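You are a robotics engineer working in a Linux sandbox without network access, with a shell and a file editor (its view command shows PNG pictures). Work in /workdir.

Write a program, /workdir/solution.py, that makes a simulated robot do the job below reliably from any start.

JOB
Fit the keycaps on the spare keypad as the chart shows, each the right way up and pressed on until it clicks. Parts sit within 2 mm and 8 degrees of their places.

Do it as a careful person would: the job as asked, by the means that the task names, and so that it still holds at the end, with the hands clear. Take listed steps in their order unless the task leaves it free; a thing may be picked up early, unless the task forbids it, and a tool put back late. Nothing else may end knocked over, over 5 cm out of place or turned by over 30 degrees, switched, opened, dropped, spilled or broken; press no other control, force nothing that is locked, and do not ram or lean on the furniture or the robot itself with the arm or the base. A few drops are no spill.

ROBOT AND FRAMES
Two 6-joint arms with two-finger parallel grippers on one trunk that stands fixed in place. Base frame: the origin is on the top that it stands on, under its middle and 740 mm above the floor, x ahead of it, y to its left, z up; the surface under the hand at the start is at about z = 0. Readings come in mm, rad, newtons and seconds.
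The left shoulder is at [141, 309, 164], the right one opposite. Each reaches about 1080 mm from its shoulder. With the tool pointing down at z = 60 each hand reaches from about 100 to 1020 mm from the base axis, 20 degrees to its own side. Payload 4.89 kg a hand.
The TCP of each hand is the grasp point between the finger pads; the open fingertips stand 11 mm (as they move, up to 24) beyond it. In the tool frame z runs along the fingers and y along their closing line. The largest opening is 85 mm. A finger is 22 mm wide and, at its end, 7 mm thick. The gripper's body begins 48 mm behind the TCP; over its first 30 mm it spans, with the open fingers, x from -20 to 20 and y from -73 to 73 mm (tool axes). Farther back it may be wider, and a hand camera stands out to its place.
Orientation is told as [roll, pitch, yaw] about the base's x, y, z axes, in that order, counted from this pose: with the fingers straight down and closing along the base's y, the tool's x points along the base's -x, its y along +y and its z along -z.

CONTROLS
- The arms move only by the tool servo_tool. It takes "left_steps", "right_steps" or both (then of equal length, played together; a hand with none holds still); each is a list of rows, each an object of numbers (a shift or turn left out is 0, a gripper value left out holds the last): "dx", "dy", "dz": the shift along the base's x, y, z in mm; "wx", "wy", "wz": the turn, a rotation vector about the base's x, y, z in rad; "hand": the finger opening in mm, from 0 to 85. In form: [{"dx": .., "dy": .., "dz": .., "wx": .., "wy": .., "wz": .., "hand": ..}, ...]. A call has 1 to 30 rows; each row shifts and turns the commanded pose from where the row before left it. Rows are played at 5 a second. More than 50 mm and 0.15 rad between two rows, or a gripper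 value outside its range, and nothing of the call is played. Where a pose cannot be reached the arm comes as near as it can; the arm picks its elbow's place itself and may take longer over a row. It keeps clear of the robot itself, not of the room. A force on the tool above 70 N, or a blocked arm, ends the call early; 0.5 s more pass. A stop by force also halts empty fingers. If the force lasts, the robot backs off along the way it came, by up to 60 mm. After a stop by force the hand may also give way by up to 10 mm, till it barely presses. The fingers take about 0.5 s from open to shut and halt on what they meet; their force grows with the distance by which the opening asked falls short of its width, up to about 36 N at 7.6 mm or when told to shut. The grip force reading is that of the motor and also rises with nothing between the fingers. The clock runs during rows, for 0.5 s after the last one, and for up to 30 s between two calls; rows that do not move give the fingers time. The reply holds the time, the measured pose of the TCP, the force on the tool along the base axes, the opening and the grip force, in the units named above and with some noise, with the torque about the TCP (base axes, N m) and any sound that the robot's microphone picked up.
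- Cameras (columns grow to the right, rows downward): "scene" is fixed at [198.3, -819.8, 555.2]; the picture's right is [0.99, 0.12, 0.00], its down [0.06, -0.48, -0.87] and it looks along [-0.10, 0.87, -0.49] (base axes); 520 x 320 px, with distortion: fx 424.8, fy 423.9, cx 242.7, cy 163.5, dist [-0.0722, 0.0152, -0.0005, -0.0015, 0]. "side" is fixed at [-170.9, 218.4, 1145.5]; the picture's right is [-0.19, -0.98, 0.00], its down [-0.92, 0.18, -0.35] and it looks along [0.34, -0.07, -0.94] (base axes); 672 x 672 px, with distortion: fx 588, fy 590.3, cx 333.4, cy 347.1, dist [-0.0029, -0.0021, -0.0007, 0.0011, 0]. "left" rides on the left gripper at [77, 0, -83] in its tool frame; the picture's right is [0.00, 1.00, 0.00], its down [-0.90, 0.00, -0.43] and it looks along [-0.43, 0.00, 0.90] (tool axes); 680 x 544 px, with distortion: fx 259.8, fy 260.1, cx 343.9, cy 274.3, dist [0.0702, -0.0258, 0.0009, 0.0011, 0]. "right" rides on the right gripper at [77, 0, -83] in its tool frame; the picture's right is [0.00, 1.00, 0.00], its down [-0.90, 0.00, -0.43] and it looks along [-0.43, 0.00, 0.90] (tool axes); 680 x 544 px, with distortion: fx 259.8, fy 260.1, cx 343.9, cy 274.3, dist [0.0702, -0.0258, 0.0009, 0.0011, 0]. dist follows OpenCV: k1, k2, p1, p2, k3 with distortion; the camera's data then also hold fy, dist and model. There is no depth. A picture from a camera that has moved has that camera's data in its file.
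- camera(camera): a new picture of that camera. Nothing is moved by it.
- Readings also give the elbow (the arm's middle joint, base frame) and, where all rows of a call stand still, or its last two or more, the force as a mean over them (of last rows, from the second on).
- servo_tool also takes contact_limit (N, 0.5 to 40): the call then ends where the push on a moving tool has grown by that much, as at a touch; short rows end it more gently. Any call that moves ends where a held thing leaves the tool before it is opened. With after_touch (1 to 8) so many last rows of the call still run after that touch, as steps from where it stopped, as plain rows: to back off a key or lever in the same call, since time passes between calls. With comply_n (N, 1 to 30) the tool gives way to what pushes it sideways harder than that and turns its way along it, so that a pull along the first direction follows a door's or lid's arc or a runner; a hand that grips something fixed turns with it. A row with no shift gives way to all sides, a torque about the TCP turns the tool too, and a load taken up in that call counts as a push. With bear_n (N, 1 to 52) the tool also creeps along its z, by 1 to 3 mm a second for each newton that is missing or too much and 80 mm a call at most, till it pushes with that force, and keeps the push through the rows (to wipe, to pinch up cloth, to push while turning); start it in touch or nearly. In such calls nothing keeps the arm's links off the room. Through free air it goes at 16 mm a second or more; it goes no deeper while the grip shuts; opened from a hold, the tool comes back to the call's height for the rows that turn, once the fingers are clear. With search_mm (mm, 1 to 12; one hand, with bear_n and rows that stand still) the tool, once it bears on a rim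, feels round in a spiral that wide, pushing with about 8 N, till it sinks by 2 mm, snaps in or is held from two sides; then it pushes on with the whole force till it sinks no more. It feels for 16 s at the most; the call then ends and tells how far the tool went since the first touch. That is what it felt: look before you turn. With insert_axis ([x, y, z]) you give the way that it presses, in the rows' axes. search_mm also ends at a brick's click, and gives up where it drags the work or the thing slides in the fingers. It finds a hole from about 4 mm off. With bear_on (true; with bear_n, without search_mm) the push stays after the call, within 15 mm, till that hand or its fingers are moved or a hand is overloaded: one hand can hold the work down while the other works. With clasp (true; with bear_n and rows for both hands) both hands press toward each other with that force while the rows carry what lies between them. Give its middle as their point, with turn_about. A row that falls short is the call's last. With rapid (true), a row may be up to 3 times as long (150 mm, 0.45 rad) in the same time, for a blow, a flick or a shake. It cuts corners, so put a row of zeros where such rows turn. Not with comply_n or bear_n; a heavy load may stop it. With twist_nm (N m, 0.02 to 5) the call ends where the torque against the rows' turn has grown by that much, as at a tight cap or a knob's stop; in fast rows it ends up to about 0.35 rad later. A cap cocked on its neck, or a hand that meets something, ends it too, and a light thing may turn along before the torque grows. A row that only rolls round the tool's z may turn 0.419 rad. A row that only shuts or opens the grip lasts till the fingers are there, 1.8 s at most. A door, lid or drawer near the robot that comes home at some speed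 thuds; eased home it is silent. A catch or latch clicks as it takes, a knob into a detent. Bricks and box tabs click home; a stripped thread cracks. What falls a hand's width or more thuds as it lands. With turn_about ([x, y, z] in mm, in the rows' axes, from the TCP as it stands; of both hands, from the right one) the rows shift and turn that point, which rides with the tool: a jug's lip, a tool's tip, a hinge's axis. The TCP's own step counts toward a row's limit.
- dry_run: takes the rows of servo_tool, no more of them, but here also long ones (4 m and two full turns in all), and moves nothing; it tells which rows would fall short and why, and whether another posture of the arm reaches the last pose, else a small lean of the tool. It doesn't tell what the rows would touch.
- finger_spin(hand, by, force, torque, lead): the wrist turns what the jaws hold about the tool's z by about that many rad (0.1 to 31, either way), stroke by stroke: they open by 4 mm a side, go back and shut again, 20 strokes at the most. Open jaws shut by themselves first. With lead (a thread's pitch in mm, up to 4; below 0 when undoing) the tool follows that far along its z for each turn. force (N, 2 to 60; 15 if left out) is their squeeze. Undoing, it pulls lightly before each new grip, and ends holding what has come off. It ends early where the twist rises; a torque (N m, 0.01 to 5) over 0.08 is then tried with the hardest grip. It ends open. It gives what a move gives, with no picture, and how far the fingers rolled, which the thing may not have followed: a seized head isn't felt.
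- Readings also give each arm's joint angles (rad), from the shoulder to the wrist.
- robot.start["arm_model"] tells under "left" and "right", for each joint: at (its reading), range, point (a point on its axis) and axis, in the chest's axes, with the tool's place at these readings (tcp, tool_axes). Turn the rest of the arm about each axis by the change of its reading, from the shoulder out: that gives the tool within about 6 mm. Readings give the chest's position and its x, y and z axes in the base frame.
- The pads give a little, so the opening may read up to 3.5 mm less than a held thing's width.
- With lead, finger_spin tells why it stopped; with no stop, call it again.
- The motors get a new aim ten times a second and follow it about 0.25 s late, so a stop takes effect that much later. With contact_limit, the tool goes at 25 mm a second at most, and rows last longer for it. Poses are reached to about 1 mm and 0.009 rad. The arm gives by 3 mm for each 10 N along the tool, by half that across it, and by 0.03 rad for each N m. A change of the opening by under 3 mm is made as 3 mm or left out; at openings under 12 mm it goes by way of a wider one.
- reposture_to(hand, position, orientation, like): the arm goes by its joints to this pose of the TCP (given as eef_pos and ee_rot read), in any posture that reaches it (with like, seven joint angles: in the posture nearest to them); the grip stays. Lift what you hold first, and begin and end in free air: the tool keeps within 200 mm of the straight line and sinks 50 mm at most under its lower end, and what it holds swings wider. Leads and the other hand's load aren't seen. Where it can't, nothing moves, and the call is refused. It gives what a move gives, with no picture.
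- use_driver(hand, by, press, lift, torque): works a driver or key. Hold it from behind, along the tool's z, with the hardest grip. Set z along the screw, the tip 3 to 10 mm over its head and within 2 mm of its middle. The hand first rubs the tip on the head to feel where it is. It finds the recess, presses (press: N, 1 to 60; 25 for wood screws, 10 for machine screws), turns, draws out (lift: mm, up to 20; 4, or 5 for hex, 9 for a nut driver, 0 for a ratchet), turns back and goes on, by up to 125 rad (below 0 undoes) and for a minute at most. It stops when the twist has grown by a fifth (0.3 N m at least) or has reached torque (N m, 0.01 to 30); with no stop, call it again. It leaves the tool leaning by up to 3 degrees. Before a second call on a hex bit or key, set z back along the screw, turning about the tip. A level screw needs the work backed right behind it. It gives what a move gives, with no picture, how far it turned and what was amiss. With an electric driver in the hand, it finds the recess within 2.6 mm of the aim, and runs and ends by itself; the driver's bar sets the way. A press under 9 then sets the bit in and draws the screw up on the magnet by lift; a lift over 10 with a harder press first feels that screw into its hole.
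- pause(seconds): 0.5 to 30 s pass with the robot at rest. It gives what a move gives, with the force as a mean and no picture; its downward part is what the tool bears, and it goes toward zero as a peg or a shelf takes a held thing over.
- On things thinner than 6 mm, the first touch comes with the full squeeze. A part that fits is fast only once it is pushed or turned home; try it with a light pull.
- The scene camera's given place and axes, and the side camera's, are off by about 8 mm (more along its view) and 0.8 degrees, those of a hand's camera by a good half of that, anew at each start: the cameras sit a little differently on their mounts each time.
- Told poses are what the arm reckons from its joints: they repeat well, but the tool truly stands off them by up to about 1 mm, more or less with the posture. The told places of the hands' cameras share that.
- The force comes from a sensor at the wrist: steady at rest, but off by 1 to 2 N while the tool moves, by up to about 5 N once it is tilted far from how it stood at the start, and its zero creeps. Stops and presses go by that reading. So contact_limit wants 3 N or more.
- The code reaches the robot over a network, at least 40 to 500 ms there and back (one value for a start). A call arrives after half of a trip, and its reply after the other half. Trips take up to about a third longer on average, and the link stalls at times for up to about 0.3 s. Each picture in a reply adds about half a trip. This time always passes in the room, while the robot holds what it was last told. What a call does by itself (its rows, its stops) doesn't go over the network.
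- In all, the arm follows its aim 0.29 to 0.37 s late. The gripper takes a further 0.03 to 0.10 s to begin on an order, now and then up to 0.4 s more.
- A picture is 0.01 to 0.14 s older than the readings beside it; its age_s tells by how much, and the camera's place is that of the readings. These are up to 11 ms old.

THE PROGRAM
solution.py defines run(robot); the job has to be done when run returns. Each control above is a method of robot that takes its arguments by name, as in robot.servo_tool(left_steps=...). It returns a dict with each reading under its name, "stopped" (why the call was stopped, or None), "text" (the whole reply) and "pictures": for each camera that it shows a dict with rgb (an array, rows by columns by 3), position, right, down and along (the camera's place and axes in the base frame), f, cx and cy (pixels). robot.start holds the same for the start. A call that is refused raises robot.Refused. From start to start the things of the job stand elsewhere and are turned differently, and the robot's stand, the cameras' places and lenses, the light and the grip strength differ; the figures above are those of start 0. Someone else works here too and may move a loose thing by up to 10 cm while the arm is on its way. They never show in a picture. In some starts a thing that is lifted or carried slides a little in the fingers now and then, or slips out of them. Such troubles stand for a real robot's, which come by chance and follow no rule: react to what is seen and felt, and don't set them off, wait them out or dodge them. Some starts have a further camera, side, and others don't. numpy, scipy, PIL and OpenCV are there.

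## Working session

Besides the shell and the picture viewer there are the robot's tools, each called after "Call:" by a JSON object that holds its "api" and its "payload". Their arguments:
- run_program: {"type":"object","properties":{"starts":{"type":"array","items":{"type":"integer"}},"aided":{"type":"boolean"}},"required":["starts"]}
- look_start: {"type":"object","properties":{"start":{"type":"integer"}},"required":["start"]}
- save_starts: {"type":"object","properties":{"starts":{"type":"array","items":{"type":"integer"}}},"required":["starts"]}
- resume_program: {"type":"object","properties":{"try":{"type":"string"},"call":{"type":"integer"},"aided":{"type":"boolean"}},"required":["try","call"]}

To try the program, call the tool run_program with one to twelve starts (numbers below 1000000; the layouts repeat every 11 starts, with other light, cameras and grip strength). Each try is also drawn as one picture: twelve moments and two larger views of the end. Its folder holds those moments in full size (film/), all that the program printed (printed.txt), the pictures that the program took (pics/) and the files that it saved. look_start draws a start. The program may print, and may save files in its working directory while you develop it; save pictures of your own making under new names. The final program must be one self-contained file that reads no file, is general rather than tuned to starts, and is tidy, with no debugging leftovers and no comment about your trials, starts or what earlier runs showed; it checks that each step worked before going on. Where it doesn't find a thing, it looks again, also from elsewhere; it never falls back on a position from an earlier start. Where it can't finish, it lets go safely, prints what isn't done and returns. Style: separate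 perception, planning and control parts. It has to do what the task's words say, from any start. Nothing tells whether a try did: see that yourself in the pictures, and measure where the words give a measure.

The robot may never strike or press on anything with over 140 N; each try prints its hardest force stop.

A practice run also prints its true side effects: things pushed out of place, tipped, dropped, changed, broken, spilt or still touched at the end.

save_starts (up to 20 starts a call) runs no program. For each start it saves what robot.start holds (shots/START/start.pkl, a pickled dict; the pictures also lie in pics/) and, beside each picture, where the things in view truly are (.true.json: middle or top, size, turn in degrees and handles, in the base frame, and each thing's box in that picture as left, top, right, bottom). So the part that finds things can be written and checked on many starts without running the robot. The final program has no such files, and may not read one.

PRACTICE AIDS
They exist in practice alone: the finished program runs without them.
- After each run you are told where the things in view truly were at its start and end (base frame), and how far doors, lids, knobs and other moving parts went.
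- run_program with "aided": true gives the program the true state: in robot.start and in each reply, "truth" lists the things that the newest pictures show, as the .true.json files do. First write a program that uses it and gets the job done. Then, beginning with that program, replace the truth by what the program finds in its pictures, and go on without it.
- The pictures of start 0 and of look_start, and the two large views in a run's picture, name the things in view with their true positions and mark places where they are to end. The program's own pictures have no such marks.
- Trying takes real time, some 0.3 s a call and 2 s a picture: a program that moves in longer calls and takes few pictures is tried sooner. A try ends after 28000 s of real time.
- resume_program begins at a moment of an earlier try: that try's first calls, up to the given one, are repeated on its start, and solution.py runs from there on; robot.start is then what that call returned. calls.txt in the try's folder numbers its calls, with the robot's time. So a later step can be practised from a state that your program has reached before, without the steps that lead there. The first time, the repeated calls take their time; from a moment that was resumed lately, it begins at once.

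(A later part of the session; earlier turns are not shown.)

```bash
cd /workdir && cat src/c_plan.py
```

```text
# =============================================================================
# Planning
# =============================================================================

UPPER_ARM, FOREARM, WRIST_SIDE, WRIST_AHEAD, WRIST_TO_TCP = 425.0, 392.0, 134.0, 100.0, 242.0
JOINT_LOW = np.array([-2.93, -1.6, 0.2, -1.1, -2.9, -3.0])
JOINT_HIGH = np.array([2.93, 1.9, 2.82, 4.7, 2.9, 3.0])
GRIP_DEPTH = 5.5  # of the fingertips below a cap's top: they do not fit between the keys
APPROACH = 40.0  # from where a cap is looked at to where it is gripped
HOVER = 22.0  # of a carried cap over its fitted height
STEEPEST_LEAN = np.radians(57)  # of the tool when it sets a cap down
GROUND_CLEARANCE = 12.0  # of the gripper's body
FACES = np.vstack([np.eye(3), -np.eye(3)])

# Ways to grip, in rows: face under one pad; skew, pitch and roll of the tool in degrees; offset along the pads;
# depth of the fingertips below the cap's highest point; opening beyond the cap's width.
PLAIN_GRIPS = grid(range(6), [0], [0], [0], [0, -6, 6], [GRIP_DEPTH], [12, 5])
TURNING_GRIPS = grid(range(6), [0], [-37, -45, 45, 53], [0], [0, -2.5, 2.5, -5, 5], [11], [12, 5])
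LEANING_GRIPS = grid(range(6), [0], [0, -15, 15, -22, 22, -30, 30, -45, 45], [0, -12, 12], [0, -6, 6, -11, 11], [11], [12, 5])
SHALLOW_GRIPS = grid(range(6), [0], [0, -20, 20], [0], [0, -4, 4, -8, 8], [3.5, 5.5, 8, 11], [8, 4])
ODD_GRIPS = RANDOM.uniform((0, -35, -45, -30, -12, 3, 4), (6, 35, 45, 30, 12, 13, 6), (4000, 7))
TURN_COST = 150  # awkwardness of each quarter turn that a cap still needs after it is set down


def solve_arm(hand, poses):
    """Joint angles for tool poses, and the links as capsules (start, end, radius).

    The yaw of a pose is not wrapped: it also tells how far the wrist is wound.
    A pose out of reach gets angles outside the joints' ranges.
    """
    mirror = MIRROR[hand]
    axes = tool_axes(poses)
    tool_x, tool_z = axes[:, :, 0] * mirror, axes[:, :, 2] * mirror
    wrist = poses[:, :3] * mirror - WRIST_TO_TCP * tool_z - ARM_BASE
    radius = np.maximum(np.hypot(wrist[:, 0], wrist[:, 1]), WRIST_SIDE)
    pan = wrap(np.arctan2(wrist[:, 1], wrist[:, 0]) - np.arcsin(WRIST_SIDE / radius))
    ahead = np.stack([np.cos(pan), np.sin(pan), 0 * pan], 1)
    side = np.cross(UP, ahead)
    lean = np.arctan2(-(tool_z * ahead).sum(1), -tool_z[:, 2])
    link = ahead * np.cos(lean)[:, None] - UP * np.sin(lean)[:, None]
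    knee = wrist - WRIST_AHEAD * link
    out, high = (knee * ahead).sum(1), knee[:, 2]
    bend = np.arccos(np.clip((out**2 + high**2 - UPPER_ARM**2 - FOREARM**2) / (2 * UPPER_ARM * FOREARM), -1, 1))
    lift = np.arctan2(out, high) - np.arctan2(FOREARM * np.sin(bend), UPPER_ARM + FOREARM * np.cos(bend))
    wound = pan - mirror[1] * poses[:, 5]
    spin = wound + wrap(np.arctan2((np.cross(tool_x, link) * tool_z).sum(1), -(link * tool_x).sum(1)) - wound)
    joints = np.stack([pan, lift, bend, lift + bend - lean, np.arccos((tool_z * side).sum(1)), spin], 1)
    elbow = UPPER_ARM * (ahead * np.sin(lift)[:, None] + UP * np.cos(lift)[:, None])
    links = {
        "column": (0 * side - 100 * UP, 0 * side + 20 * UP, 60),
        "shoulder": (38 * side, 158 * side, 60),
        "upper arm": (138 * side, 138 * side + 0.94 * elbow, 50),
        "elbow": (elbow + 27 * side, elbow + 147 * side, 55),
        "forearm": (elbow + 7 * side, knee - 127 * side, 40),
        "wrist 1": (knee - 147 * side, knee - 7 * side, 40),
        "wrist 2": (knee - 10 * link, wrist + 10 * link, 40),
        "wrist 3": (wrist - 23 * tool_z, wrist + 67 * tool_z, 41),
    }
    return joints, {name: ((a + ARM_BASE) * mirror, (b + ARM_BASE) * mirror, r) for name, (a, b, r) in links.items()}


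def unwound(hand, poses):
    """The same poses with their yaw counted so that the wrist is wound least."""
    spin = solve_arm(hand, poses)[0][:, 5]
    return np.column_stack([poses[:, :5], poses[:, 5] + MIRROR[hand][1] * (spin - wrap(spin))])


def travel(start, goals):
    """A measure of the way between poses that counts height and turns too."""
    return np.linalg.norm((goals - start) * [1, 1, 2, 150, 150, 60], axis=-1)


def swung_out(hand, pan):
    """Pose high over the table with the arm turned on its base by pan."""
    c, s, mirror = np.cos(pan), np.sin(pan), MIRROR[hand]
    place = ARM_BASE + [400 * c - WRIST_SIDE * s, 400 * s + WRIST_SIDE * c, 236]
    return make_pose(*(place * mirror), yaw=mirror[1] * pan)


def tip_reach(opening):
    """How far the fingertips, which swing on links, stand beyond the TCP."""
    return TIP_REACH - 57.2 + np.sqrt(57.5**2 - (opening / 2 - 5.7) ** 2)


def finger_points(opening):
    """Points on the outline of both fingers, in the tool's frame."""
    outline = np.vstack([grid(np.linspace(-11, 11, 9), [0, 1]), grid([-11, 11], [0.25, 0.5, 0.75])])
    return np.array([(x, sign * (opening / 2 + y * (12.3 if back else 7.5)), tip_reach(opening) - back)
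                     for back in (0, 5, 13, 24, 37) for x, y in outline for sign in (-1, 1)])


def gripper_spheres(opening):
    """Middles and radii of spheres that cover the gripper behind its fingers, with its camera."""
    half = opening / 2
    spheres = [(0, 0, -115, 41), (0, 0, -145, 41), (82, 0, -94, 20), (55, 0, -110, 9)]
    for sign in (-1, 1):
        spheres += [(-45, 8 * sign, z, 18) for z in (-88, -105)]
        spheres += [(0, sign * y, z, 11) for y, z in np.linspace((half + 22, -24), (56 + half / 6, -64), 4)]
        spheres += [(x, sign * y, z, 10) for x in (-10, 10) for y, z in np.linspace((half + 6, -18), (14, -62), 4)]
        spheres += [(0, sign * 46, -72, 11), (0, sign * 24, -80, 21)]
    spheres = np.array(spheres, float)
    return spheres[:, :3], spheres[:, 3]


def cap_points(name, spacing):
    half = cap_size(name) / 2
    return grid(*(np.linspace(-h, h, 1 + int(np.ceil(2 * h / spacing))) for h in half))


def sweep(start, end):
    """Closely spaced poses from one pose to another."""
    change = end - start
    count = max(np.linalg.norm(change[:3]) / 7, np.linalg.norm(change[3:]) / 0.06)
    return np.linspace(start, end, int(count) + 2)


def look_poses(point, yaws, pitches, distances, spots):
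    """Poses whose camera has the point at one of the spots (right, down, per unit of depth) and distances."""
    rows = grid(yaws, pitches, distances, range(len(spots)))
    poses = np.column_stack([np.zeros((len(rows), 4)), rows[:, 1], rows[:, 0]])
    rays = np.column_stack([spots, np.ones(len(spots))])[rows[:, 3].astype(int)]
    in_tool = apply(CAMERA_IN_TOOL, rays * rows[:, 2:3] / np.linalg.norm(rays, axis=1, keepdims=True))
    poses[:, :3] = point - np.einsum("nij,nj->ni", tool_axes(poses), in_tool)
    return poses


def turns_after_landing(name, held, margin):
    """Quarter turns that a cap lacks to stand upright, once set on the table with each of its FACES up.

    There is a row for each frame of the cap in the tool's; a landing that the hand has no room for counts as infinite.
    """
    heights = np.abs(FACES) @ cap_size(name) / 2
    ups = held[:, :3, :3] @ FACES.T
    middles, radii = gripper_spheres(32)
    points = np.vstack([middles, grid([-11, 11], [-20, 20], [TIP_REACH])])
    clear = (points - held[:, None, :3, 3]) @ ups + heights > np.r_[radii + GROUND_CLEARANCE, np.zeros(4)][:, None] + margin
    turns = np.where(heights > CAP_WIDTH, 3, 1 - FACES[:, 2])
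    return np.where(clear.all(1) & (-ups[:, 2] > np.cos(STEEPEST_LEAN)), turns, np.inf)


def squeezed(held):
    """Frames of a cap in the tool's, once the pads have centred it and turned its nearest faces flat against them."""
    across = np.abs(held[:, 1, :3]).argmax(1)[:, None] == np.arange(3)
    left, _, right = np.linalg.svd(held[:, :3, :3] * (across[:, None] == np.array([[False], [True], [False]])))
    result = held.copy()
    result[:, :3, :3], result[:, 1, 3] = left @ right, 0
    return result


def grip_frames(cap, grips):
    """Tool frames for rows of ways to grip a cap, and the cap's width and area between the pads."""
    face, skew, pitch, roll, offset, depth, spare = grips.T
    size, normal = cap_size(cap.name), FACES[face.astype(int)] @ cap.frame[:3, :3].T
    heading = np.arctan2(-normal[:, 0], normal[:, 1]) + np.radians(skew)
    upright = Rotation.from_euler("ZX", np.column_stack([heading, np.arcsin(np.clip(normal[:, 2], -1, 1))]))
    along, _, above = upright.as_matrix().transpose(2, 0, 1)
    _, breadth, height = (np.abs(upright.inv().as_matrix() @ cap.frame[:3, :3]) @ size).T
    axes = (upright * Rotation.from_euler("YX", np.radians(np.column_stack([pitch, roll])))).as_matrix() @ TOOL_DOWN
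    tips = cap.middle + offset[:, None] * along + (height / 2 - depth)[:, None] * above
    dip = 11 * np.abs(axes[:, 2, 0]) + (breadth + spare + 15) / 2 * np.abs(axes[:, 2, 1])
    tips[:, 2] = np.maximum(tips[:, 2], dip + 2.5)
    x, y, z = ((apply(cap.frame, cap_points(cap.name, 2)) - tips[:, None]) @ axes).transpose(2, 0, 1)
    between = (np.abs(x) < 11.5) & (z < 0)
    low, high = (y * between).min(1), (y * between).max(1)
    width = np.maximum(high - low, 10)
    frames = np.tile(np.eye(4), (len(grips), 1, 1))
    frames[:, :3, :3] = axes
    frames[:, :3, 3] = tips + (low + high)[:, None] / 2 * axes[:, :, 1] - tip_reach(width)[:, None] * axes[:, :, 2]
    return frames, width, between.mean(1) * size.prod() / width


@dataclass
class Load:
    """A cap in the fingers and its frame in the tool's."""
    name: str
    frame: np.ndarray

    def poses(self, frames):
        """Tool poses that bring the cap to the frames."""
        return tool_poses(frames @ inverse(self.frame))


@dataclass
class Grasp:
    """A way to take a cap. A direct one holds it so that it can be fitted; the awkwardness of a plain one is 0."""
    pose: np.ndarray
    width: float
    opening: float
    awkwardness: float
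    direct: bool

    @property
    def over(self):
        return backed(self.pose, APPROACH)


class Planner:
    """Tells how much room one arm has among the things of the scene, and finds ways for it."""

    def __init__(self, scene, hand, idle_pose):
        self.scene, self.hand = scene, hand
        self.idle = solve_arm("left" if hand == "right" else "right", idle_pose[None])[1]
        self.refused = np.zeros((0, 6))

    def avoid(self, pose):
        """Keeps away from a pose that the arm could not be brought to."""
        self.refused = np.vstack([self.refused, pose])

    def room(self, poses, opening, load=None, spare=None, touching=False):
        """For each pose the least clearance beyond the safety margins; below 0 it is too tight.

        The spare cap is no obstacle; when touching, nothing low is one for the fingers.
        """
        poses = np.atleast_2d(poses)
        joints, links = solve_arm(self.hand, poses)
        turn = tool_axes(poses).transpose(0, 2, 1)
        middles, radii = gripper_spheres(opening)
        fine = finger_points(opening)
        if load is not None:
            fine = np.vstack([fine, apply(load.frame, cap_points(load.name, 12))])
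        fine, gripper = (points @ turn + poses[:, None, :3] for points in (fine, middles))

        def beads(name, count):
            start, end, radius = links[name]
            return np.linspace(start, end, count).transpose(1, 0, 2), np.full(count, radius)

        def joined(*groups):
            return np.concatenate([g[0] for g in groups], 1), np.concatenate([g[1] for g in groups])

        def from_links(points, chosen):
            return np.min([segment_distance(points, a[:, None], b[:, None]) - r for a, b, r in chosen], 0)

        fingers = fine[:, ::7]
        hand = joined((fingers, np.zeros(fingers.shape[1])), (gripper, radii))
        wrist = joined(beads("wrist 1", 5), beads("wrist 2", 5), beads("wrist 3", 4))
        limbs = joined(wrist, beads("forearm", 10), beads("elbow", 3), beads("upper arm", 9))
        whole = joined(hand, limbs)
        own = [links[name] for name in ("column", "shoulder", "upper arm")]
        scene = self.scene
        gaps = [
            300 * np.minimum(joints - JOINT_LOW, JOINT_HIGH - joints),
            travel(poses[:, None], self.refused) - 20,
            from_links(hand[0], own) - hand[1] - 26,
            from_links(wrist[0], own) - wrist[1] - 40,
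            from_links(whole[0], self.idle.values()) - whole[1] - 25,
            scene.bases_distance(hand[0], 100) - hand[1] - 18,
            scene.mast_distance(whole[0]) - whole[1] - 5,
            scene.chart_distance(limbs[0]) - limbs[1] - 34,
            scene.chart_distance(gripper) - radii - 12,
            scene.chart_distance(fingers) - 4,
            scene.keypad_distance(gripper) - radii - 5,
            gripper[..., 2] - radii - GROUND_CLEARANCE,
        ]
        room = np.min([gap.min(1, initial=np.inf) for gap in gaps], 0)
        low = fine[..., 2].min(1) < FITTED_TOP + 2 * CAP_HEIGHT
        if low.any() and not touching:
            each_key = spare is not None and spare.on_keypad
            gaps = [scene.keypad_distance(fine[low], each_key) - 1, scene.caps_distance(fine[low], spare) - 1,
                    scene.caps_distance(gripper[low], spare) - radii - 3]
            room[low] = np.min([room[low], *(gap.min(1) for gap in gaps)], 0)
        return room

    def grasps(self, cap):
        """Ways in which this arm can take the cap; the more awkward kinds only if there are few others."""
        found = []
        if cap.stands:
            found = [grasp for grasp in self._grasps(cap, PLAIN_GRIPS, True)
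                     if self.can_fit(Load(cap.name, inverse(tool_frame(grasp.pose)) @ cap.frame))]
            usual = LEANING_GRIPS
        else:
            usual = SHALLOW_GRIPS if cap.on_keypad else np.vstack([TURNING_GRIPS, LEANING_GRIPS])
        for grips in (usual, ODD_GRIPS):
            if sum(grasp.awkwardness < self.scene.FAILURE_COST for grasp in found) < 4:
                found += self._grasps(cap, grips, False)
        return found

    def _grasps(self, cap, grips, direct):
        """Those of the ways to grip that hold enough of the cap, allow to set it down, and have room."""
        grips = grips[np.abs(FACES[grips[:, 0].astype(int)] @ cap.frame[2, :3]) < 0.75]
        frames, width, area = grip_frames(cap, grips)
        held = np.linalg.inv(frames) @ cap.frame
        askew = np.degrees(np.arccos(np.minimum(np.abs(held[:, 1, :3]).max(1), 1)))
        turns = turns_after_landing(cap.name, squeezed(held), 2).min(1)
        poses = unwound(self.hand, tool_poses(frames))
        _, _, pitch, _, offset, _, spare = grips.T
        opening = np.ceil(width + spare - 0.1)
        room = np.where((area > 35) & np.isfinite(turns), np.inf, 0)
        for way, openings in ((0, opening), (APPROACH / 2, opening), (APPROACH, opening), (0, np.round(width))):
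            for value in np.unique(openings[room > 0]):
                chosen = (openings == value) & (room > 0)
                room[chosen] = np.minimum(room[chosen], self.room(backed(poses[chosen], way), value, spare=cap))
        awkwardness = (2.5 * askew + np.abs(pitch) + 2 * np.abs(offset) + 8 * (spare < 8) + 6 * (width > CAP_WIDTH + 1)
                       + 3 * np.maximum(5 - room, 0) + np.maximum(75 - area, 0) + self.scene.failure_costs(poses))
        if not direct:
            awkwardness += 40 + TURN_COST * turns * (0.2 if cap.on_keypad else 1)
        return [Grasp(poses[i], width[i], opening[i], awkwardness[i], direct) for i in np.flatnonzero(room > 0)]

    def best_grasp(self, cap, start):
        return min(self.grasps(cap), key=lambda grasp: grasp.awkwardness + travel(start, grasp.over) / 25, default=None)

    def awkwardness(self, cap):
        return min((grasp.awkwardness for grasp in self.grasps(cap)), default=np.inf)

    def can_fit(self, load):
        over_seat = frame([0, 0, HOVER]) @ self.scene.seat(load.name)
        hover = unwound(self.hand, load.poses(over_seat[None]))[0]
        return self.room(np.array([hover, raised(hover, -HOVER)]), CAP_WIDTH + 6, touching=True).min() > 0

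    def rests(self, load, start):
        """Poses that set the carried cap down on a free spot, as near upright as may be, and the cap as it then lies.

        The nearest come first, but for those from which this arm could not turn the cap further.
        """
        size = cap_size(load.name)
        spots = grid(np.arange(40, 400, 30), np.arange(-330, 331, 30), [CAP_HEIGHT / 2])
        spots = spots[np.minimum(self.scene.caps_distance(spots), self.scene.keypad_distance(spots)) > 30 + size.max() / 2]
        plain = [self.room(unwound(self.hand, np.column_stack([spots + 25 * UP, np.tile(yaw * UP, (len(spots), 1))])), 32)
                 for yaw in np.arange(4) * np.pi / 2]
        spots = spots[np.sort(plain, 0)[1] > 8]
        turns = turns_after_landing(load.name, load.frame[None], 0.5)[0][(CUBE_TURNS[:, 2] @ FACES.T).argmax(1)]
        for lacking in np.unique(turns[np.isfinite(turns)]):
            frames = np.array([frame([*spot[:2], np.abs(turn[2]) @ size / 2], turn)
                               for turn in CUBE_TURNS[turns == lacking] for spot in spots])
            poses = unwound(self.hand, load.poses(frames))
            room = np.min([self.room(backed(poses, way), 55, load) for way in (0, APPROACH)], 0)
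            dead_ends = []
            for i in np.argsort(np.where(room > 0, travel(start, poses), np.inf))[:(room > 0).sum()]:
                cap = Cap(load.name, frames[i])
                if cap.stands or self._can_turn(cap, lacking):
                    yield poses[i], cap
                else:
                    dead_ends.append((poses[i], cap))
            yield from dead_ends

    def _can_turn(self, cap, turns):
        return any(grasp.awkwardness < TURN_COST * turns - 20 for grasp in self._grasps(cap, TURNING_GRIPS, False))

    def viewpoints(self, point, radius, taken, start):
        """Poses that show the surroundings of a point; first those that are farthest from above and from the eyes taken."""
        poses = look_poses(point, np.arange(12) * np.pi / 6, [-0.55, -0.3, 0, 0.3], [165, 215, 255],
                           [(0, -0.35), (0, -0.65), (-0.6, -0.3), (0.6, -0.3)])
        poses = unwound(self.hand, poses)
        poses = poses[(self.room(poses, 34) > 5) & (poses[:, 2] > point[2] + 58)]
        cameras = np.array([tool_frame(pose) @ CAMERA_IN_TOOL for pose in poses]).reshape(-1, 4, 4)
        eyes, around = cameras[:, :3, 3], point + radius * grid([-1, 0, 1], [-1, 0, 1], [0])
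        rays = np.vstack([eyes, point + UP, *taken]) - point
        lengths = np.linalg.norm(rays, axis=1)
        rays, avoided = np.split(rays / lengths[:, None], [len(eyes)])
        novelty = np.linalg.norm(rays[:, None] - avoided, axis=-1).min(1)
        coverage = np.array([in_free_field(camera, around).mean() for camera in cameras])
        merit = np.minimum(novelty, 0.75) + coverage - lengths[:len(eyes)] / 500 - travel(start, poses) / 3000
        shown = [i for i in np.argsort(-merit) if novelty[i] > 0.2 and rays[i, 2] > 0.6]
        return [poses[i] for i in shown[:60] if self.scene.in_sight(eyes[i], point + [[0, 0, 0], [0, 0, 10]]).all()]

    def lookouts(self, points, interest, start):
        """Poses high over the table that show the most interesting points, best first."""
        poses = RANDOM.uniform((0, -420, 90, 0, -0.3, -np.pi), (400, 420, 230, 0, 0.5, np.pi), (700, 6))
        poses = unwound(self.hand, poses)
        poses = poses[self.room(poses, 34) > 10]
        cameras = [tool_frame(pose) @ CAMERA_IN_TOOL for pose in poses]
        shown = np.array([in_free_field(camera, points) & legible(camera, points, 1.2) for camera in cameras])
        effort = 1 + travel(start, poses) / 1500
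        best = np.argsort(-(shown @ interest) / effort)[:25]
        gain = [interest[shown[i]] @ self.scene.in_sight(cameras[i][:3, 3], points[shown[i]]) / effort[i] for i in best]
        return poses[best[np.argsort(gain)[::-1]]]

    def route(self, start, goal, opening, load=None, caution=0.0):
        """Poses to pass on the way to the goal, from a lazily checked roadmap; None if there is no way."""
        def room(poses):
            return self.room(poses, opening, load)

        def passable(a, b, room_a, room_b):
            poses = sweep(a, b)
            travelled = np.linspace(0, 1, len(poses)) * travel(a, b)
            wanted = np.minimum(min(room_a, 4) - 0.5 + travelled / 20, min(room_b, 4) - 0.5 + travelled[::-1] / 20)
            return (room(poses) >= np.minimum(wanted, 3) + caution * (travelled > 30) * (travelled[::-1] > 30)).all()

        nodes = np.array([start, goal])
        for count in (0, 120, 500):
            nodes = np.vstack([nodes[:2], self._waypoints(start, goal, count)])
            rooms = room(nodes)
            keep = (rooms > 4 + caution) | (np.arange(len(nodes)) < 2)
            nodes, rooms = nodes[keep], rooms[keep]
            cost = travel(nodes[:, None], nodes) + 40
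            checked = set()
            for _ in range(count + 1):
                before = dijkstra(cost, indices=0, return_predecessors=True)[1]
                if before[1] < 0:
                    break
                path = [1]
                while path[0] != 0:
                    path.insert(0, before[path[0]])
                for a, b in zip(path, path[1:]):
                    if (a, b) not in checked and not passable(nodes[a], nodes[b], rooms[a], rooms[b]):
                        cost[a, b] = cost[b, a] = 0
                        break
                    checked.add((a, b))
                else:
                    return list(nodes[path[1:]])
        return None

    def _waypoints(self, start, goal, count):
        """Random poses, half of them near the straight way and half anywhere over the work area."""
        ends = RANDOM.choice([0, 0, 1, 1, 0.25, 0.5, 0.75], (count, 1))
        poses = start + ends * (goal - start)
        poses[:, :2] += RANDOM.normal(size=(count, 2)) * RANDOM.uniform(10, 120, (count, 1))
        poses[:, 2] += RANDOM.choice([0, 0, 20, 60, 150], count)
        poses[1::2, :2] = RANDOM.uniform((100, -350), (380, 350), (count // 2, 2))
        poses[1::4, 2] = RANDOM.uniform(min(start[2], goal[2]), 400, len(poses[1::4]))
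        poses[::3, 5] = start[5] + RANDOM.choice([0, 0.5, 1], len(poses[::3])) * (goal[5] - start[5])
        return poses
```

```bash
cd /workdir && cat src/d_control.py src/e_job.py
```

```text
# =============================================================================
# Control
# =============================================================================

ROW_KEYS = ("dx", "dy", "dz", "wx", "wy", "wz")
ROWS_PER_CALL = 30
GATE_PAN, PARKED_PAN = -0.5, -2.8  # angles of the arm's base: at the edge of the work area, and turned away
STIFFNESS = 2.7  # N for each mm that the tool is asked to go deeper


class Blocked(Exception):
    """The arm met something where it expected free air."""


class Dropped(Exception):
    """The carried cap left the fingers."""


def eased(start, end, step):
    """Poses of a straight move that eases in and out, at most step mm apart, and a rest at its end."""
    change = end - start
    count = int(np.ceil(max(np.linalg.norm(change[:3]), 310 * np.abs(change[3:]).sum(), 1e-6) / step))
    return start + np.r_[0, np.arange(count) + 0.5, count, count][:, None] / count * change


def rows_along(poses):
    axes = tool_axes(poses)
    turns = Rotation.from_matrix(axes[1:] @ axes[:-1].transpose(0, 2, 1)).as_rotvec()
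    return [dict(zip(ROW_KEYS, map(float, row))) for row in np.hstack([np.diff(poses[:, :3], axis=0), turns])]


class Arm:
    """Drives one arm with its gripper and its camera."""

    def __init__(self, robot, hand, scene):
        self.robot, self.hand = robot, hand
        other = "left" if hand == "right" else "right"
        self.planner = Planner(scene, hand, swung_out(other, PARKED_PAN))
        self.reply = robot.start
        self.mount = np.eye(4)
        self.opening = 85.0
        self.load = None
        self.keypad = None
        self.clicks = 0

    def reading(self, name):
        return self.reply[f"{self.hand}_{name}"]

    @property
    def pose(self):
        pose = np.append(self.reading("eef_pos"), self.reading("ee_rot"))
        joints = self.reading("joint angles")
        wound = MIRROR[self.hand][1] * (joints[0] - joints[-1])
        pose[5] = wound + wrap(pose[5] - wound)
        return pose

    def look(self):
        return View(self.robot.camera(camera=self.hand)["pictures"][self.hand], self.mount)

    def play(self, rows, **options):
        """Plays rows; False if a force stopped them."""
        self.reply = self.robot.servo_tool(**{f"{self.hand}_steps": rows}, **options)
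        self.clicks += sum(word in str(self.reply.get("heard")) for word in ("snap", "click"))
        if self.load is not None and (self.reading("width") < CAP_HEIGHT - 5 or "left the tool" in str(self.reply["stopped"])):
            raise Dropped(f"{self.load.name} slipped out of the fingers")
        return not self.reply["stopped"]

    def grip(self, opening):
        """Asks for an opening and returns the one that the fingers came to."""
        self.play([{"hand": float(opening)}])
        self.opening = max(self.reading("width"), 0.0)
        return self.opening

    def release(self, spare):
        self.load = None
        self.grip(self.opening + spare)

    def allows(self, poses):
        """Asks the robot whether it would go through the poses, and tells the planner where it would not."""
        reply = self.robot.dry_run(**{f"{self.hand}_steps": rows_along(poses)})
        short = re.search(r"fall short: rows? (\d+)", reply["text"])
        if short:
            self.planner.avoid(poses[int(short[1])])
        return not short

    def can_reach(self, goal):
        return self.allows(np.linspace(self.pose, goal, 5))

    def follow(self, poses):
        """Moves through free air; False if the robot would not go all the way."""
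        for first in range(0, len(poses) - 1, ROWS_PER_CALL):
            part = poses[first:first + ROWS_PER_CALL + 1]
            if not self.allows(part):
                return False
            if not self.play(rows_along(part)):
                raise Blocked(self.reply["stopped"])
        return True

    def line(self, goal, step=42.0):
        return self.follow(eased(self.pose, goal, step))

    def feel(self, goal, step, force):
        """Moves straight and slowly until it is there (True) or touches something (False)."""
        count = int(min(np.ceil(np.linalg.norm((goal - self.pose)[:3]) / step), ROWS_PER_CALL - 1))
        return self.play(rows_along(np.linspace(self.pose, goal, max(count, 1) + 1)) + [{}], contact_limit=force)

    def push(self, force):
        """Presses down on what the tool touches with about that force."""
        deeper = (force - self.reading("contact_force")[2]) / STIFFNESS
        self.play([{"dz": -float(deeper) / 4}] * 4 + [{}])

    def settle(self, goal):
        """Takes out what is left of the error after a move."""
        for _ in range(3):
            error = goal - self.pose
            if np.abs(error[:3]).max() < 0.25 and np.abs(error[3:]).max() < 0.008:
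                return
            self.play(rows_along(eased(self.pose, goal, 10)))

    def go(self, goal):
        """Moves to a pose around whatever is in the way; False if there is no way."""
        for caution in (0, 12, 30):
            route = self.planner.route(self.pose, goal, self.opening, self.load, caution)
            if route is None:
                break
            if all(self.line(via, self._step_to(via)) for via in route):
                return True
        self.planner.avoid(goal)
        return False

    def rise(self):
        """Lifts the hand away from the work, if there is room for it."""
        goal = raised(self.pose, 50)
        return self.planner.room(goal, self.opening, self.load)[0] > 0 and self.go(goal)

    def go_near(self, poses):
        """Moves to the nearest of the poses that can be reached with room to spare."""
        poses = unwound(self.hand, poses)
        room = self.planner.room(poses, self.opening, self.load)
        cost = travel(self.pose, poses) + 10 * np.maximum(15 - room, 0)
        return any(self.go(poses[i]) for i in np.argsort(np.where(room > 3, cost, np.inf))[:min(4, (room > 3).sum())])

    def _step_to(self, goal):
        room = self.planner.room(sweep(self.pose, goal), self.opening, self.load)
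        return 42.0 if room.min() > 10 and self.load is None else 25.0

    def swing(self, start, end):
        """Turns the whole arm on its base, high over the table."""
        pans = np.append(np.linspace(start, end, int(abs(end - start) / 0.09) + 2), end)
        poses = np.array([swung_out(self.hand, pan) for pan in pans])
        return self.line(poses[0]) and self.follow(poses)


# =============================================================================
# The job
# =============================================================================

CALIBRATION_VIEWS = (  # quarter turns, pitch, distance and spot in the picture
    (0, 0.0, 190, (0.0, -0.3)), (1, 0.0, 130, (0.25, -0.2)), (1, -0.3, 150, (-0.3, -0.5)),
    (2, 0.0, 190, (-0.5, -0.2)), (3, 0.0, 130, (-0.2, -0.4)), (3, 0.35, 170, (0.4, -0.2)),
)
NEARBY, WHOLE_KEYPAD = (15, 15, 6), (85, 85, 12)  # reaches of a search along x, y and z
FEELING_OFFSETS = np.vstack([[0, 0], 1.5 * np.eye(2), -1.5 * np.eye(2), 1.8 * SQUARE])
PRESS_FORCES = (26, 40, 52, 60)
SHIFTS, TRIES_PER_SHIFT, BUMPS = 6, 7, 3


class Failure(Exception):
    """The job cannot go on."""


class Job:
    """The arms work in shifts: one fits caps while the other stands turned away from the table."""

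    def __init__(self, robot):
        self.scene = Scene()
        self.arm, self.idle = (Arm(robot, hand, self.scene) for hand in ("right", "left"))
        self.bumps = 0

    def run(self):
        self.make_room()
        chart_view = self.study_chart()
        key_field = self.find_keypad()
        self.calibrate(key_field)
        chart_view.remount(self.arm.mount)
        self.scene.chart, _ = find_chart(chart_view)
        self.survey()
        for shift in range(SHIFTS):
            self.change_arms()
            if self.arm.keypad is None:
                self.calibrate(key_field)
            self.work(choosy=shift == 0)
            if not self.scene.missing and self.inspect():
                return

    def leave(self):
        """Lowers whatever is still held until it rests, lets go, and takes the hand away."""
        arm = self.arm
        if arm.load is not None:
            with contextlib.suppress(Dropped):
                arm.feel(raised(arm.pose, -arm.pose[2]), 4, 5)
            arm.release(6)
        arm.rise()

    # ---- Setting up ----

    def make_room(self):
        for arm in (self.arm, self.idle):
            arm.line(raised(arm.pose, swung_out(arm.hand, 0)[2] - arm.pose[2]))
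            arm.grip(32)
        if not self.idle.swing(min(GATE_PAN, self.idle.reading("joint angles")[0]), PARKED_PAN):
            raise Failure(f"the {self.idle.hand} arm cannot be turned away")

    def change_arms(self):
        if not (self.arm.go(swung_out(self.arm.hand, GATE_PAN)) and self.arm.swing(GATE_PAN, PARKED_PAN)):
            raise Failure(f"the {self.arm.hand} arm cannot be turned away")
        self.arm, self.idle = self.idle, self.arm
        if not self.arm.swing(PARKED_PAN, GATE_PAN):
            raise Failure(f"the {self.arm.hand} arm cannot be brought in")
        if self.arm.keypad is not None:
            self.scene.keypad = self.arm.keypad

    def study_chart(self):
        """Finds and reads the chart; returns the view that showed it."""
        for x, y in ((230, -30), (180, -180), (180, 140), (150, 0)):
            if self.arm.go(make_pose(x, y, 350, pitch=-0.7)):
                view = self.arm.look()
                board, score = find_chart(view)
                cells, worst = read_chart(view, board)
                if score > 0.8 and worst > 0.7:
                    self.scene.chart, self.scene.cells = board, cells
                    return view
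        raise Failure("the chart cannot be read")

    def find_keypad(self):
        """Rough frame of the key field, but for quarter turns."""
        for y in (0, 200, -200):
            if self.arm.go_near(look_poses([180, y, 30], [-0.5, 0, 0.5, np.pi], [0], [300], [(0, -0.3)])):
                field, score = find_key_field(self.arm.look(), level_frame(180, y, 0, 0), 160, np.pi / 4)
                if score > 0.9:
                    return level_frame(*field[:2, 3], 0, yaw_of(field))
        raise Failure("the keypad was not found")

    def calibrate(self, key_field):
        """Finds the keypad and the camera's true mount together, from several looks at the bare stems."""
        arm, views = self.arm, []
        for farther in (1.0, 1.25):
            for quarter, pitch, distance, spot in CALIBRATION_VIEWS:
                yaws = quarter * np.pi / 2 + np.array([-0.4, 0, 0.4])
                if arm.go_near(look_poses(key_field[:3, 3] + STEM_TOP * UP, yaws, [pitch], [distance * farther], [spot])):
                    views.append(arm.look())
            keypad, arm.mount, misfit = calibrate(views, key_field)
            if misfit < 0.6:
                for view in views:
                    view.remount(arm.mount)
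                arm.keypad = self.scene.keypad = face_the_reader(views, keypad)
                return
        raise Failure("the keypad cannot be measured")

    # ---- Finding caps ----

    def look_around(self, place, spread, looks):
        """Yields views of the table from above, first of that around a place, and notes the standing caps in them."""
        arm, points = self.arm, table_grid(25)
        points = points[self.scene.in_sight(np.array([150, 0, 600.0]), points)]
        interest = 1 / (1 + (np.linalg.norm(points[:, :2] - place[:2], axis=1) / spread) ** 4)
        for _ in range(looks):
            if any(arm.go(pose) for pose in arm.planner.lookouts(points, interest, arm.pose)[:4]):
                view = arm.look()
                self.scene.note(find_caps(view, self.scene))
                shown = in_free_field(view.frame, points) & legible(view.frame, points, 1.2)
                interest[shown & self.scene.in_sight(view.frame[:3, 3], points)] *= 0.05
                yield view

    def survey(self):
        """Looks over the table until every missing cap is known."""
        for _ in self.look_around(self.scene.keypad[:3, 3], 350, 6):
            if not self.scene.unseen:
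                return

    def seek(self, names):
        for name in sorted(names & set(self.scene.last_places)):
            place = self.scene.last_places[name]
            searches = [self.search_table, self.search_keypad]
            if name in self.scene.upset and self.scene.keypad_distance(place * [1, 1, 0]) < 10:
                searches.reverse()
            for search in searches:
                if name in self.scene.unseen:
                    search(name)
        if names & self.scene.unseen - set(self.scene.last_places):
            self.survey()

    def search_table(self, name):
        """Looks for a cap that has left its place, and examines whatever has its outline."""
        checked = []
        for spread, looks in ((90, 3), (300, 6)):
            for view in self.look_around(self.scene.last_places[name], spread, looks):
                if name not in self.scene.unseen:
                    return
                for middle in boxes_on_table(view, self.scene, name)[:2]:
                    if all(np.linalg.norm(middle - other) > 12 for other in checked):
                        checked.append(middle)
                        if self.examine(Cap(name, frame(middle)), NEARBY):
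                            return

    def search_keypad(self, name):
        self.examine(Cap(name, self.scene.keypad @ frame([-8, -6, STEM_TOP + 2])), WHOLE_KEYPAD)

    def examine(self, guess, reach):
        """Looks from several sides to learn how a cap lies; None if it is not found within reach of the guess."""
        arm, views = self.arm, []
        for looks in (4, 2):
            for _ in range(looks):
                eyes = [view.frame[:3, 3] for view in views]
                if any(arm.go(pose) for pose in arm.planner.viewpoints(guess.middle, reach[0], eyes, arm.pose)[:4]):
                    views.append(arm.look())
            if len(views) < 2:
                return None
            self.scene.forget(guess)
            cap = locate_cap(views, self.scene, guess.name, guess.middle, reach)
            if cap is not None:
                self.scene.put(cap)
                (self.scene.upset.discard if cap.stands else self.scene.upset.add)(cap.name)
                return cap
        return None

    def look_closely(self, cap):
        """The cap that stands where this one was; None if there is none, or no good view of it."""
        arm = self.arm
        if not shows_well(arm.pose, cap, self.scene):
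            spots = [(0, -0.05), (-0.5, -0.3), (0.5, -0.3)]
            poses = look_poses(cap.top, np.arange(12) * np.pi / 6, [-0.3, 0, 0.3, 0.6], [140, 190], spots)
            if not arm.go_near(poses[[shows_well(pose, cap, self.scene) for pose in poses]]):
                return None
        caps = find_caps(arm.look(), self.scene)
        self.scene.forget(cap)
        self.scene.note(caps)
        return next((seen for seen in self.scene.loose if seen.distance(cap) < 16 and seen.stands), None)

    # ---- Moving caps ----

    def work(self, choosy):
        """Fits the caps that this arm can take; a choosy arm leaves those that suit the other one better."""
        tries, hidden = collections.Counter(), set()
        while self.scene.missing:
            try:
                if self.arm.load is not None:
                    self.set_down()
                self.seek(self.scene.unseen - hidden)
                hidden = self.scene.unseen
                cap = self.next_cap(choosy, tries)
                if cap is None:
                    return
                tries[cap.name] += 1
                self.handle(cap)
            except Dropped:
                self.scene.lose(self.arm.load.name, self.arm.pose[:3])
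                self.arm.load = None
                self.arm.rise()
                self.arm.grip(32)
            except Blocked:
                self.bumps += 1
                if self.bumps == BUMPS:
                    raise
                self.arm.rise()

    def next_cap(self, choosy, tries):
        """A cap that lies on the keypad, or else the one that is easiest to take, or else one that needs a second look."""
        scene = self.scene
        waiting = [cap for cap in scene.loose if tries[cap.name] < TRIES_PER_SHIFT
                   and (cap.on_keypad or scene.seat_is_free(cap.name))]
        waiting.sort(key=lambda cap: (not cap.on_keypad, tries[cap.name], np.linalg.norm(cap.middle - scene.keypad[:3, 3])))
        least, easiest = np.inf, None
        for cap in waiting:
            own = 0 if scene.on_its_stem(cap) else self.arm.planner.awkwardness(cap)
            if own < (np.inf if cap.on_keypad else 10):
                return cap
            if own < least and not (choosy and own > self.idle.planner.awkwardness(cap)):
                least, easiest = own, cap
        puzzling = (cap for cap in waiting if tries[cap.name] == 0 and self.idle.planner.awkwardness(cap) == np.inf)
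        return easiest or next(puzzling, None)

    def handle(self, cap):
        """Brings a cap one step on: home on its stem, or into the fingers to be set down in a better way."""
        if cap.name in self.scene.upset:
            cap = self.examine(cap, NEARBY)
        if cap is None:
            return
        if self.scene.on_its_stem(cap):
            self.press_loose(cap)
            return
        cap, grasp = self.approach(cap) if cap.stands else (cap, self.move_over(cap))
        if grasp is not None and self.take(cap, grasp) and grasp.direct and cap.score > SURE:
            self.fit()

    def move_over(self, cap):
        """Brings the open hand into place for the best grasp that can be reached, and returns it."""
        arm = self.arm
        for _ in range(6):
            grasp = arm.planner.best_grasp(cap, arm.pose)
            if grasp is None:
                break
            if abs(arm.opening - grasp.opening) > 2:
                arm.grip(grasp.opening)
            if arm.go(grasp.over) and arm.can_reach(grasp.pose):
                return grasp
        return None

    def approach(self, cap):
        """Moves over a standing cap, finding it anew from close by; returns it and the grasp, or None for either."""
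        grasp = self.arm.planner.best_grasp(cap, self.arm.pose)
        if grasp is not None and shows_well(grasp.over, cap, self.scene):
            self.move_over(cap)
        for _ in range(3):
            cap = self.look_closely(cap)
            seen_from = self.arm.pose
            grasp = cap and self.move_over(cap)
            if grasp is None or travel(seen_from, grasp.over) < 25 or not shows_well(grasp.over, cap, self.scene):
                break
        return cap, grasp

    def take(self, cap, grasp):
        """Grips and lifts the cap; False if the fingers met something on their way or did not find it between them."""
        arm = self.arm
        if arm.feel(grasp.pose, 4, 6):
            arm.settle(grasp.pose)
            held = squeezed(inverse(tool_frame(arm.pose)) @ cap.frame[None])[0]
            width = arm.grip(0)
            if (CAP_WIDTH if grasp.direct else CAP_HEIGHT) - 3.5 < width < grasp.width + 3.5:
                self.scene.forget(cap)
                arm.load = Load(cap.name, held)
                arm.line(raised(grasp.pose, 50) if grasp.direct or cap.on_keypad else grasp.over, 25)
                return True
            arm.grip(grasp.opening)
        self.scene.failed_grasps.append(grasp.pose)
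        self.scene.upset.add(cap.name)
        arm.line(grasp.over, 25)
        return False

    def set_down(self):
        """Puts the carried cap on a free spot, from which it can be taken anew."""
        arm = self.arm
        for rest, cap in itertools.islice(arm.planner.rests(arm.load, arm.pose), 12):
            if arm.go(backed(rest, APPROACH)) and arm.can_reach(rest):
                if arm.feel(raised(rest, 10), 4, 5):
                    arm.feel(raised(rest, -2.5), 1.5, 4)
                arm.release(10)
                self.scene.put(cap)
                arm.line(backed(rest, APPROACH), 25)
                return
        raise Failure("there is no place to put a cap down")

    # ---- Fitting ----

    def over_seat(self, height):
        """Pose that holds the carried cap at a height over its fitted place."""
        load = self.arm.load
        goal = frame([0, 0, height]) @ self.scene.seat(load.name)
        return unwound(self.arm.hand, load.poses(goal[None]))[0] * [1, 1, 1, 0, 0, 1]

    def fit(self):
        """Puts the carried cap on its stem and presses it home; it stays in the fingers if it does not go on."""
        arm, name = self.arm, self.arm.load.name
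        if arm.go(self.over_seat(HOVER)) and self.check_hold() and self.insert():
            arm.release(6)
            arm.line(raised(arm.pose, 14), 15)
            self.press(name)

    def check_hold(self):
        """Looks at the carried cap; False if it has slid in the fingers."""
        load, view, tool = self.arm.load, self.arm.look(), tool_frame(self.arm.pose)
        seen = match_cap(view, Cap(load.name, tool @ load.frame), 4)
        shift = (inverse(tool) @ seen.frame - load.frame)[:3, 3]
        if seen.score < 0.7 or np.abs(shift).max() > 1.5:
            return False
        load.frame[0, 3] += shift[0] / 2
        return True

    def insert(self):
        """Lowers the carried cap gently, a little to one side or another if need be, until its stem enters it."""
        arm, on_top = self.arm, STEM_TOP + CAP_HEIGHT - FITTED_TOP
        for offset in FEELING_OFFSETS:
            aside = np.r_[offset, 0, 0, 0, 0]
            arm.line(self.over_seat(on_top + 2) + aside, 10)
            arm.settle(self.over_seat(on_top + 2) + aside)
            free = arm.feel(self.over_seat(GRIP_DEPTH + 1) + aside, 1, 4)
            if free or arm.pose[2] < self.over_seat(on_top - 2)[2]:
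                return True
        arm.line(self.over_seat(HOVER), 10)
        return False

    def press_loose(self, cap):
        """Presses home a cap that was found sitting on its own stem."""
        poses = np.array([make_pose(*cap.top + (TIP_REACH + 15) * UP, yaw) for yaw in np.arange(8) * np.pi / 4])
        if self.arm.go_near(poses):
            self.scene.forget(cap)
            self.press(cap.name)

    def press(self, name):
        """Presses on a cap with the shut fingers, harder and harder, until it clicks or feels as low as a fitted one."""
        arm, seat = self.arm, self.scene.seat(name)[:3, 3]
        home = make_pose(*seat[:2], FITTED_TOP + TIP_REACH, arm.pose[5])
        self.scene.lose(name, seat)
        arm.grip(0)
        clicks = arm.clicks
        touched = not arm.feel(raised(home, -2), 1.5, 4)
        height = arm.pose[2] - home[2]
        if touched and height < 4:
            for force in PRESS_FORCES:
                arm.push(force)
                if arm.clicks > clicks:
                    break
            if arm.clicks > clicks or height < 0.7:
                self.scene.fitted.add(name)
                self.scene.upset.discard(name)
        arm.line(raised(home, 40), 15)

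    def inspect(self):
        """Looks at the keypad, and takes a cap for lost unless its legend shows in its place."""
        arm, doubtful = self.arm, set(NAMES)
        middle = self.scene.keypad[:3, 3] + FITTED_TOP * UP
        for yaw in (0, np.pi, np.pi / 2, -np.pi / 2):
            poses = look_poses(middle, arm.pose[5] + yaw + np.array([-0.5, 0, 0.5]), [0, 0.2], [150], [(0, -0.35)])
            if doubtful and arm.go_near(poses):
                view = arm.look()
                doubtful = {name for name in doubtful if not sits_at(view, Cap(name, self.scene.seat(name)))}
        for name in doubtful:
            self.scene.lose(name, self.scene.seat(name)[:3, 3])
        return not doubtful


def run(robot):
    job = Job(robot)
    troubles = (Failure, Blocked, Dropped, robot.Refused)
    try:
        job.run()
    except troubles as trouble:
        print(f"Stopped: {trouble}.")
    with contextlib.suppress(*troubles):
        job.leave()
    missing = [name for name in NAMES if name in job.scene.missing]
    print(f"Not fitted: {', '.join(missing)}." if missing else "All keycaps are fitted.")
```

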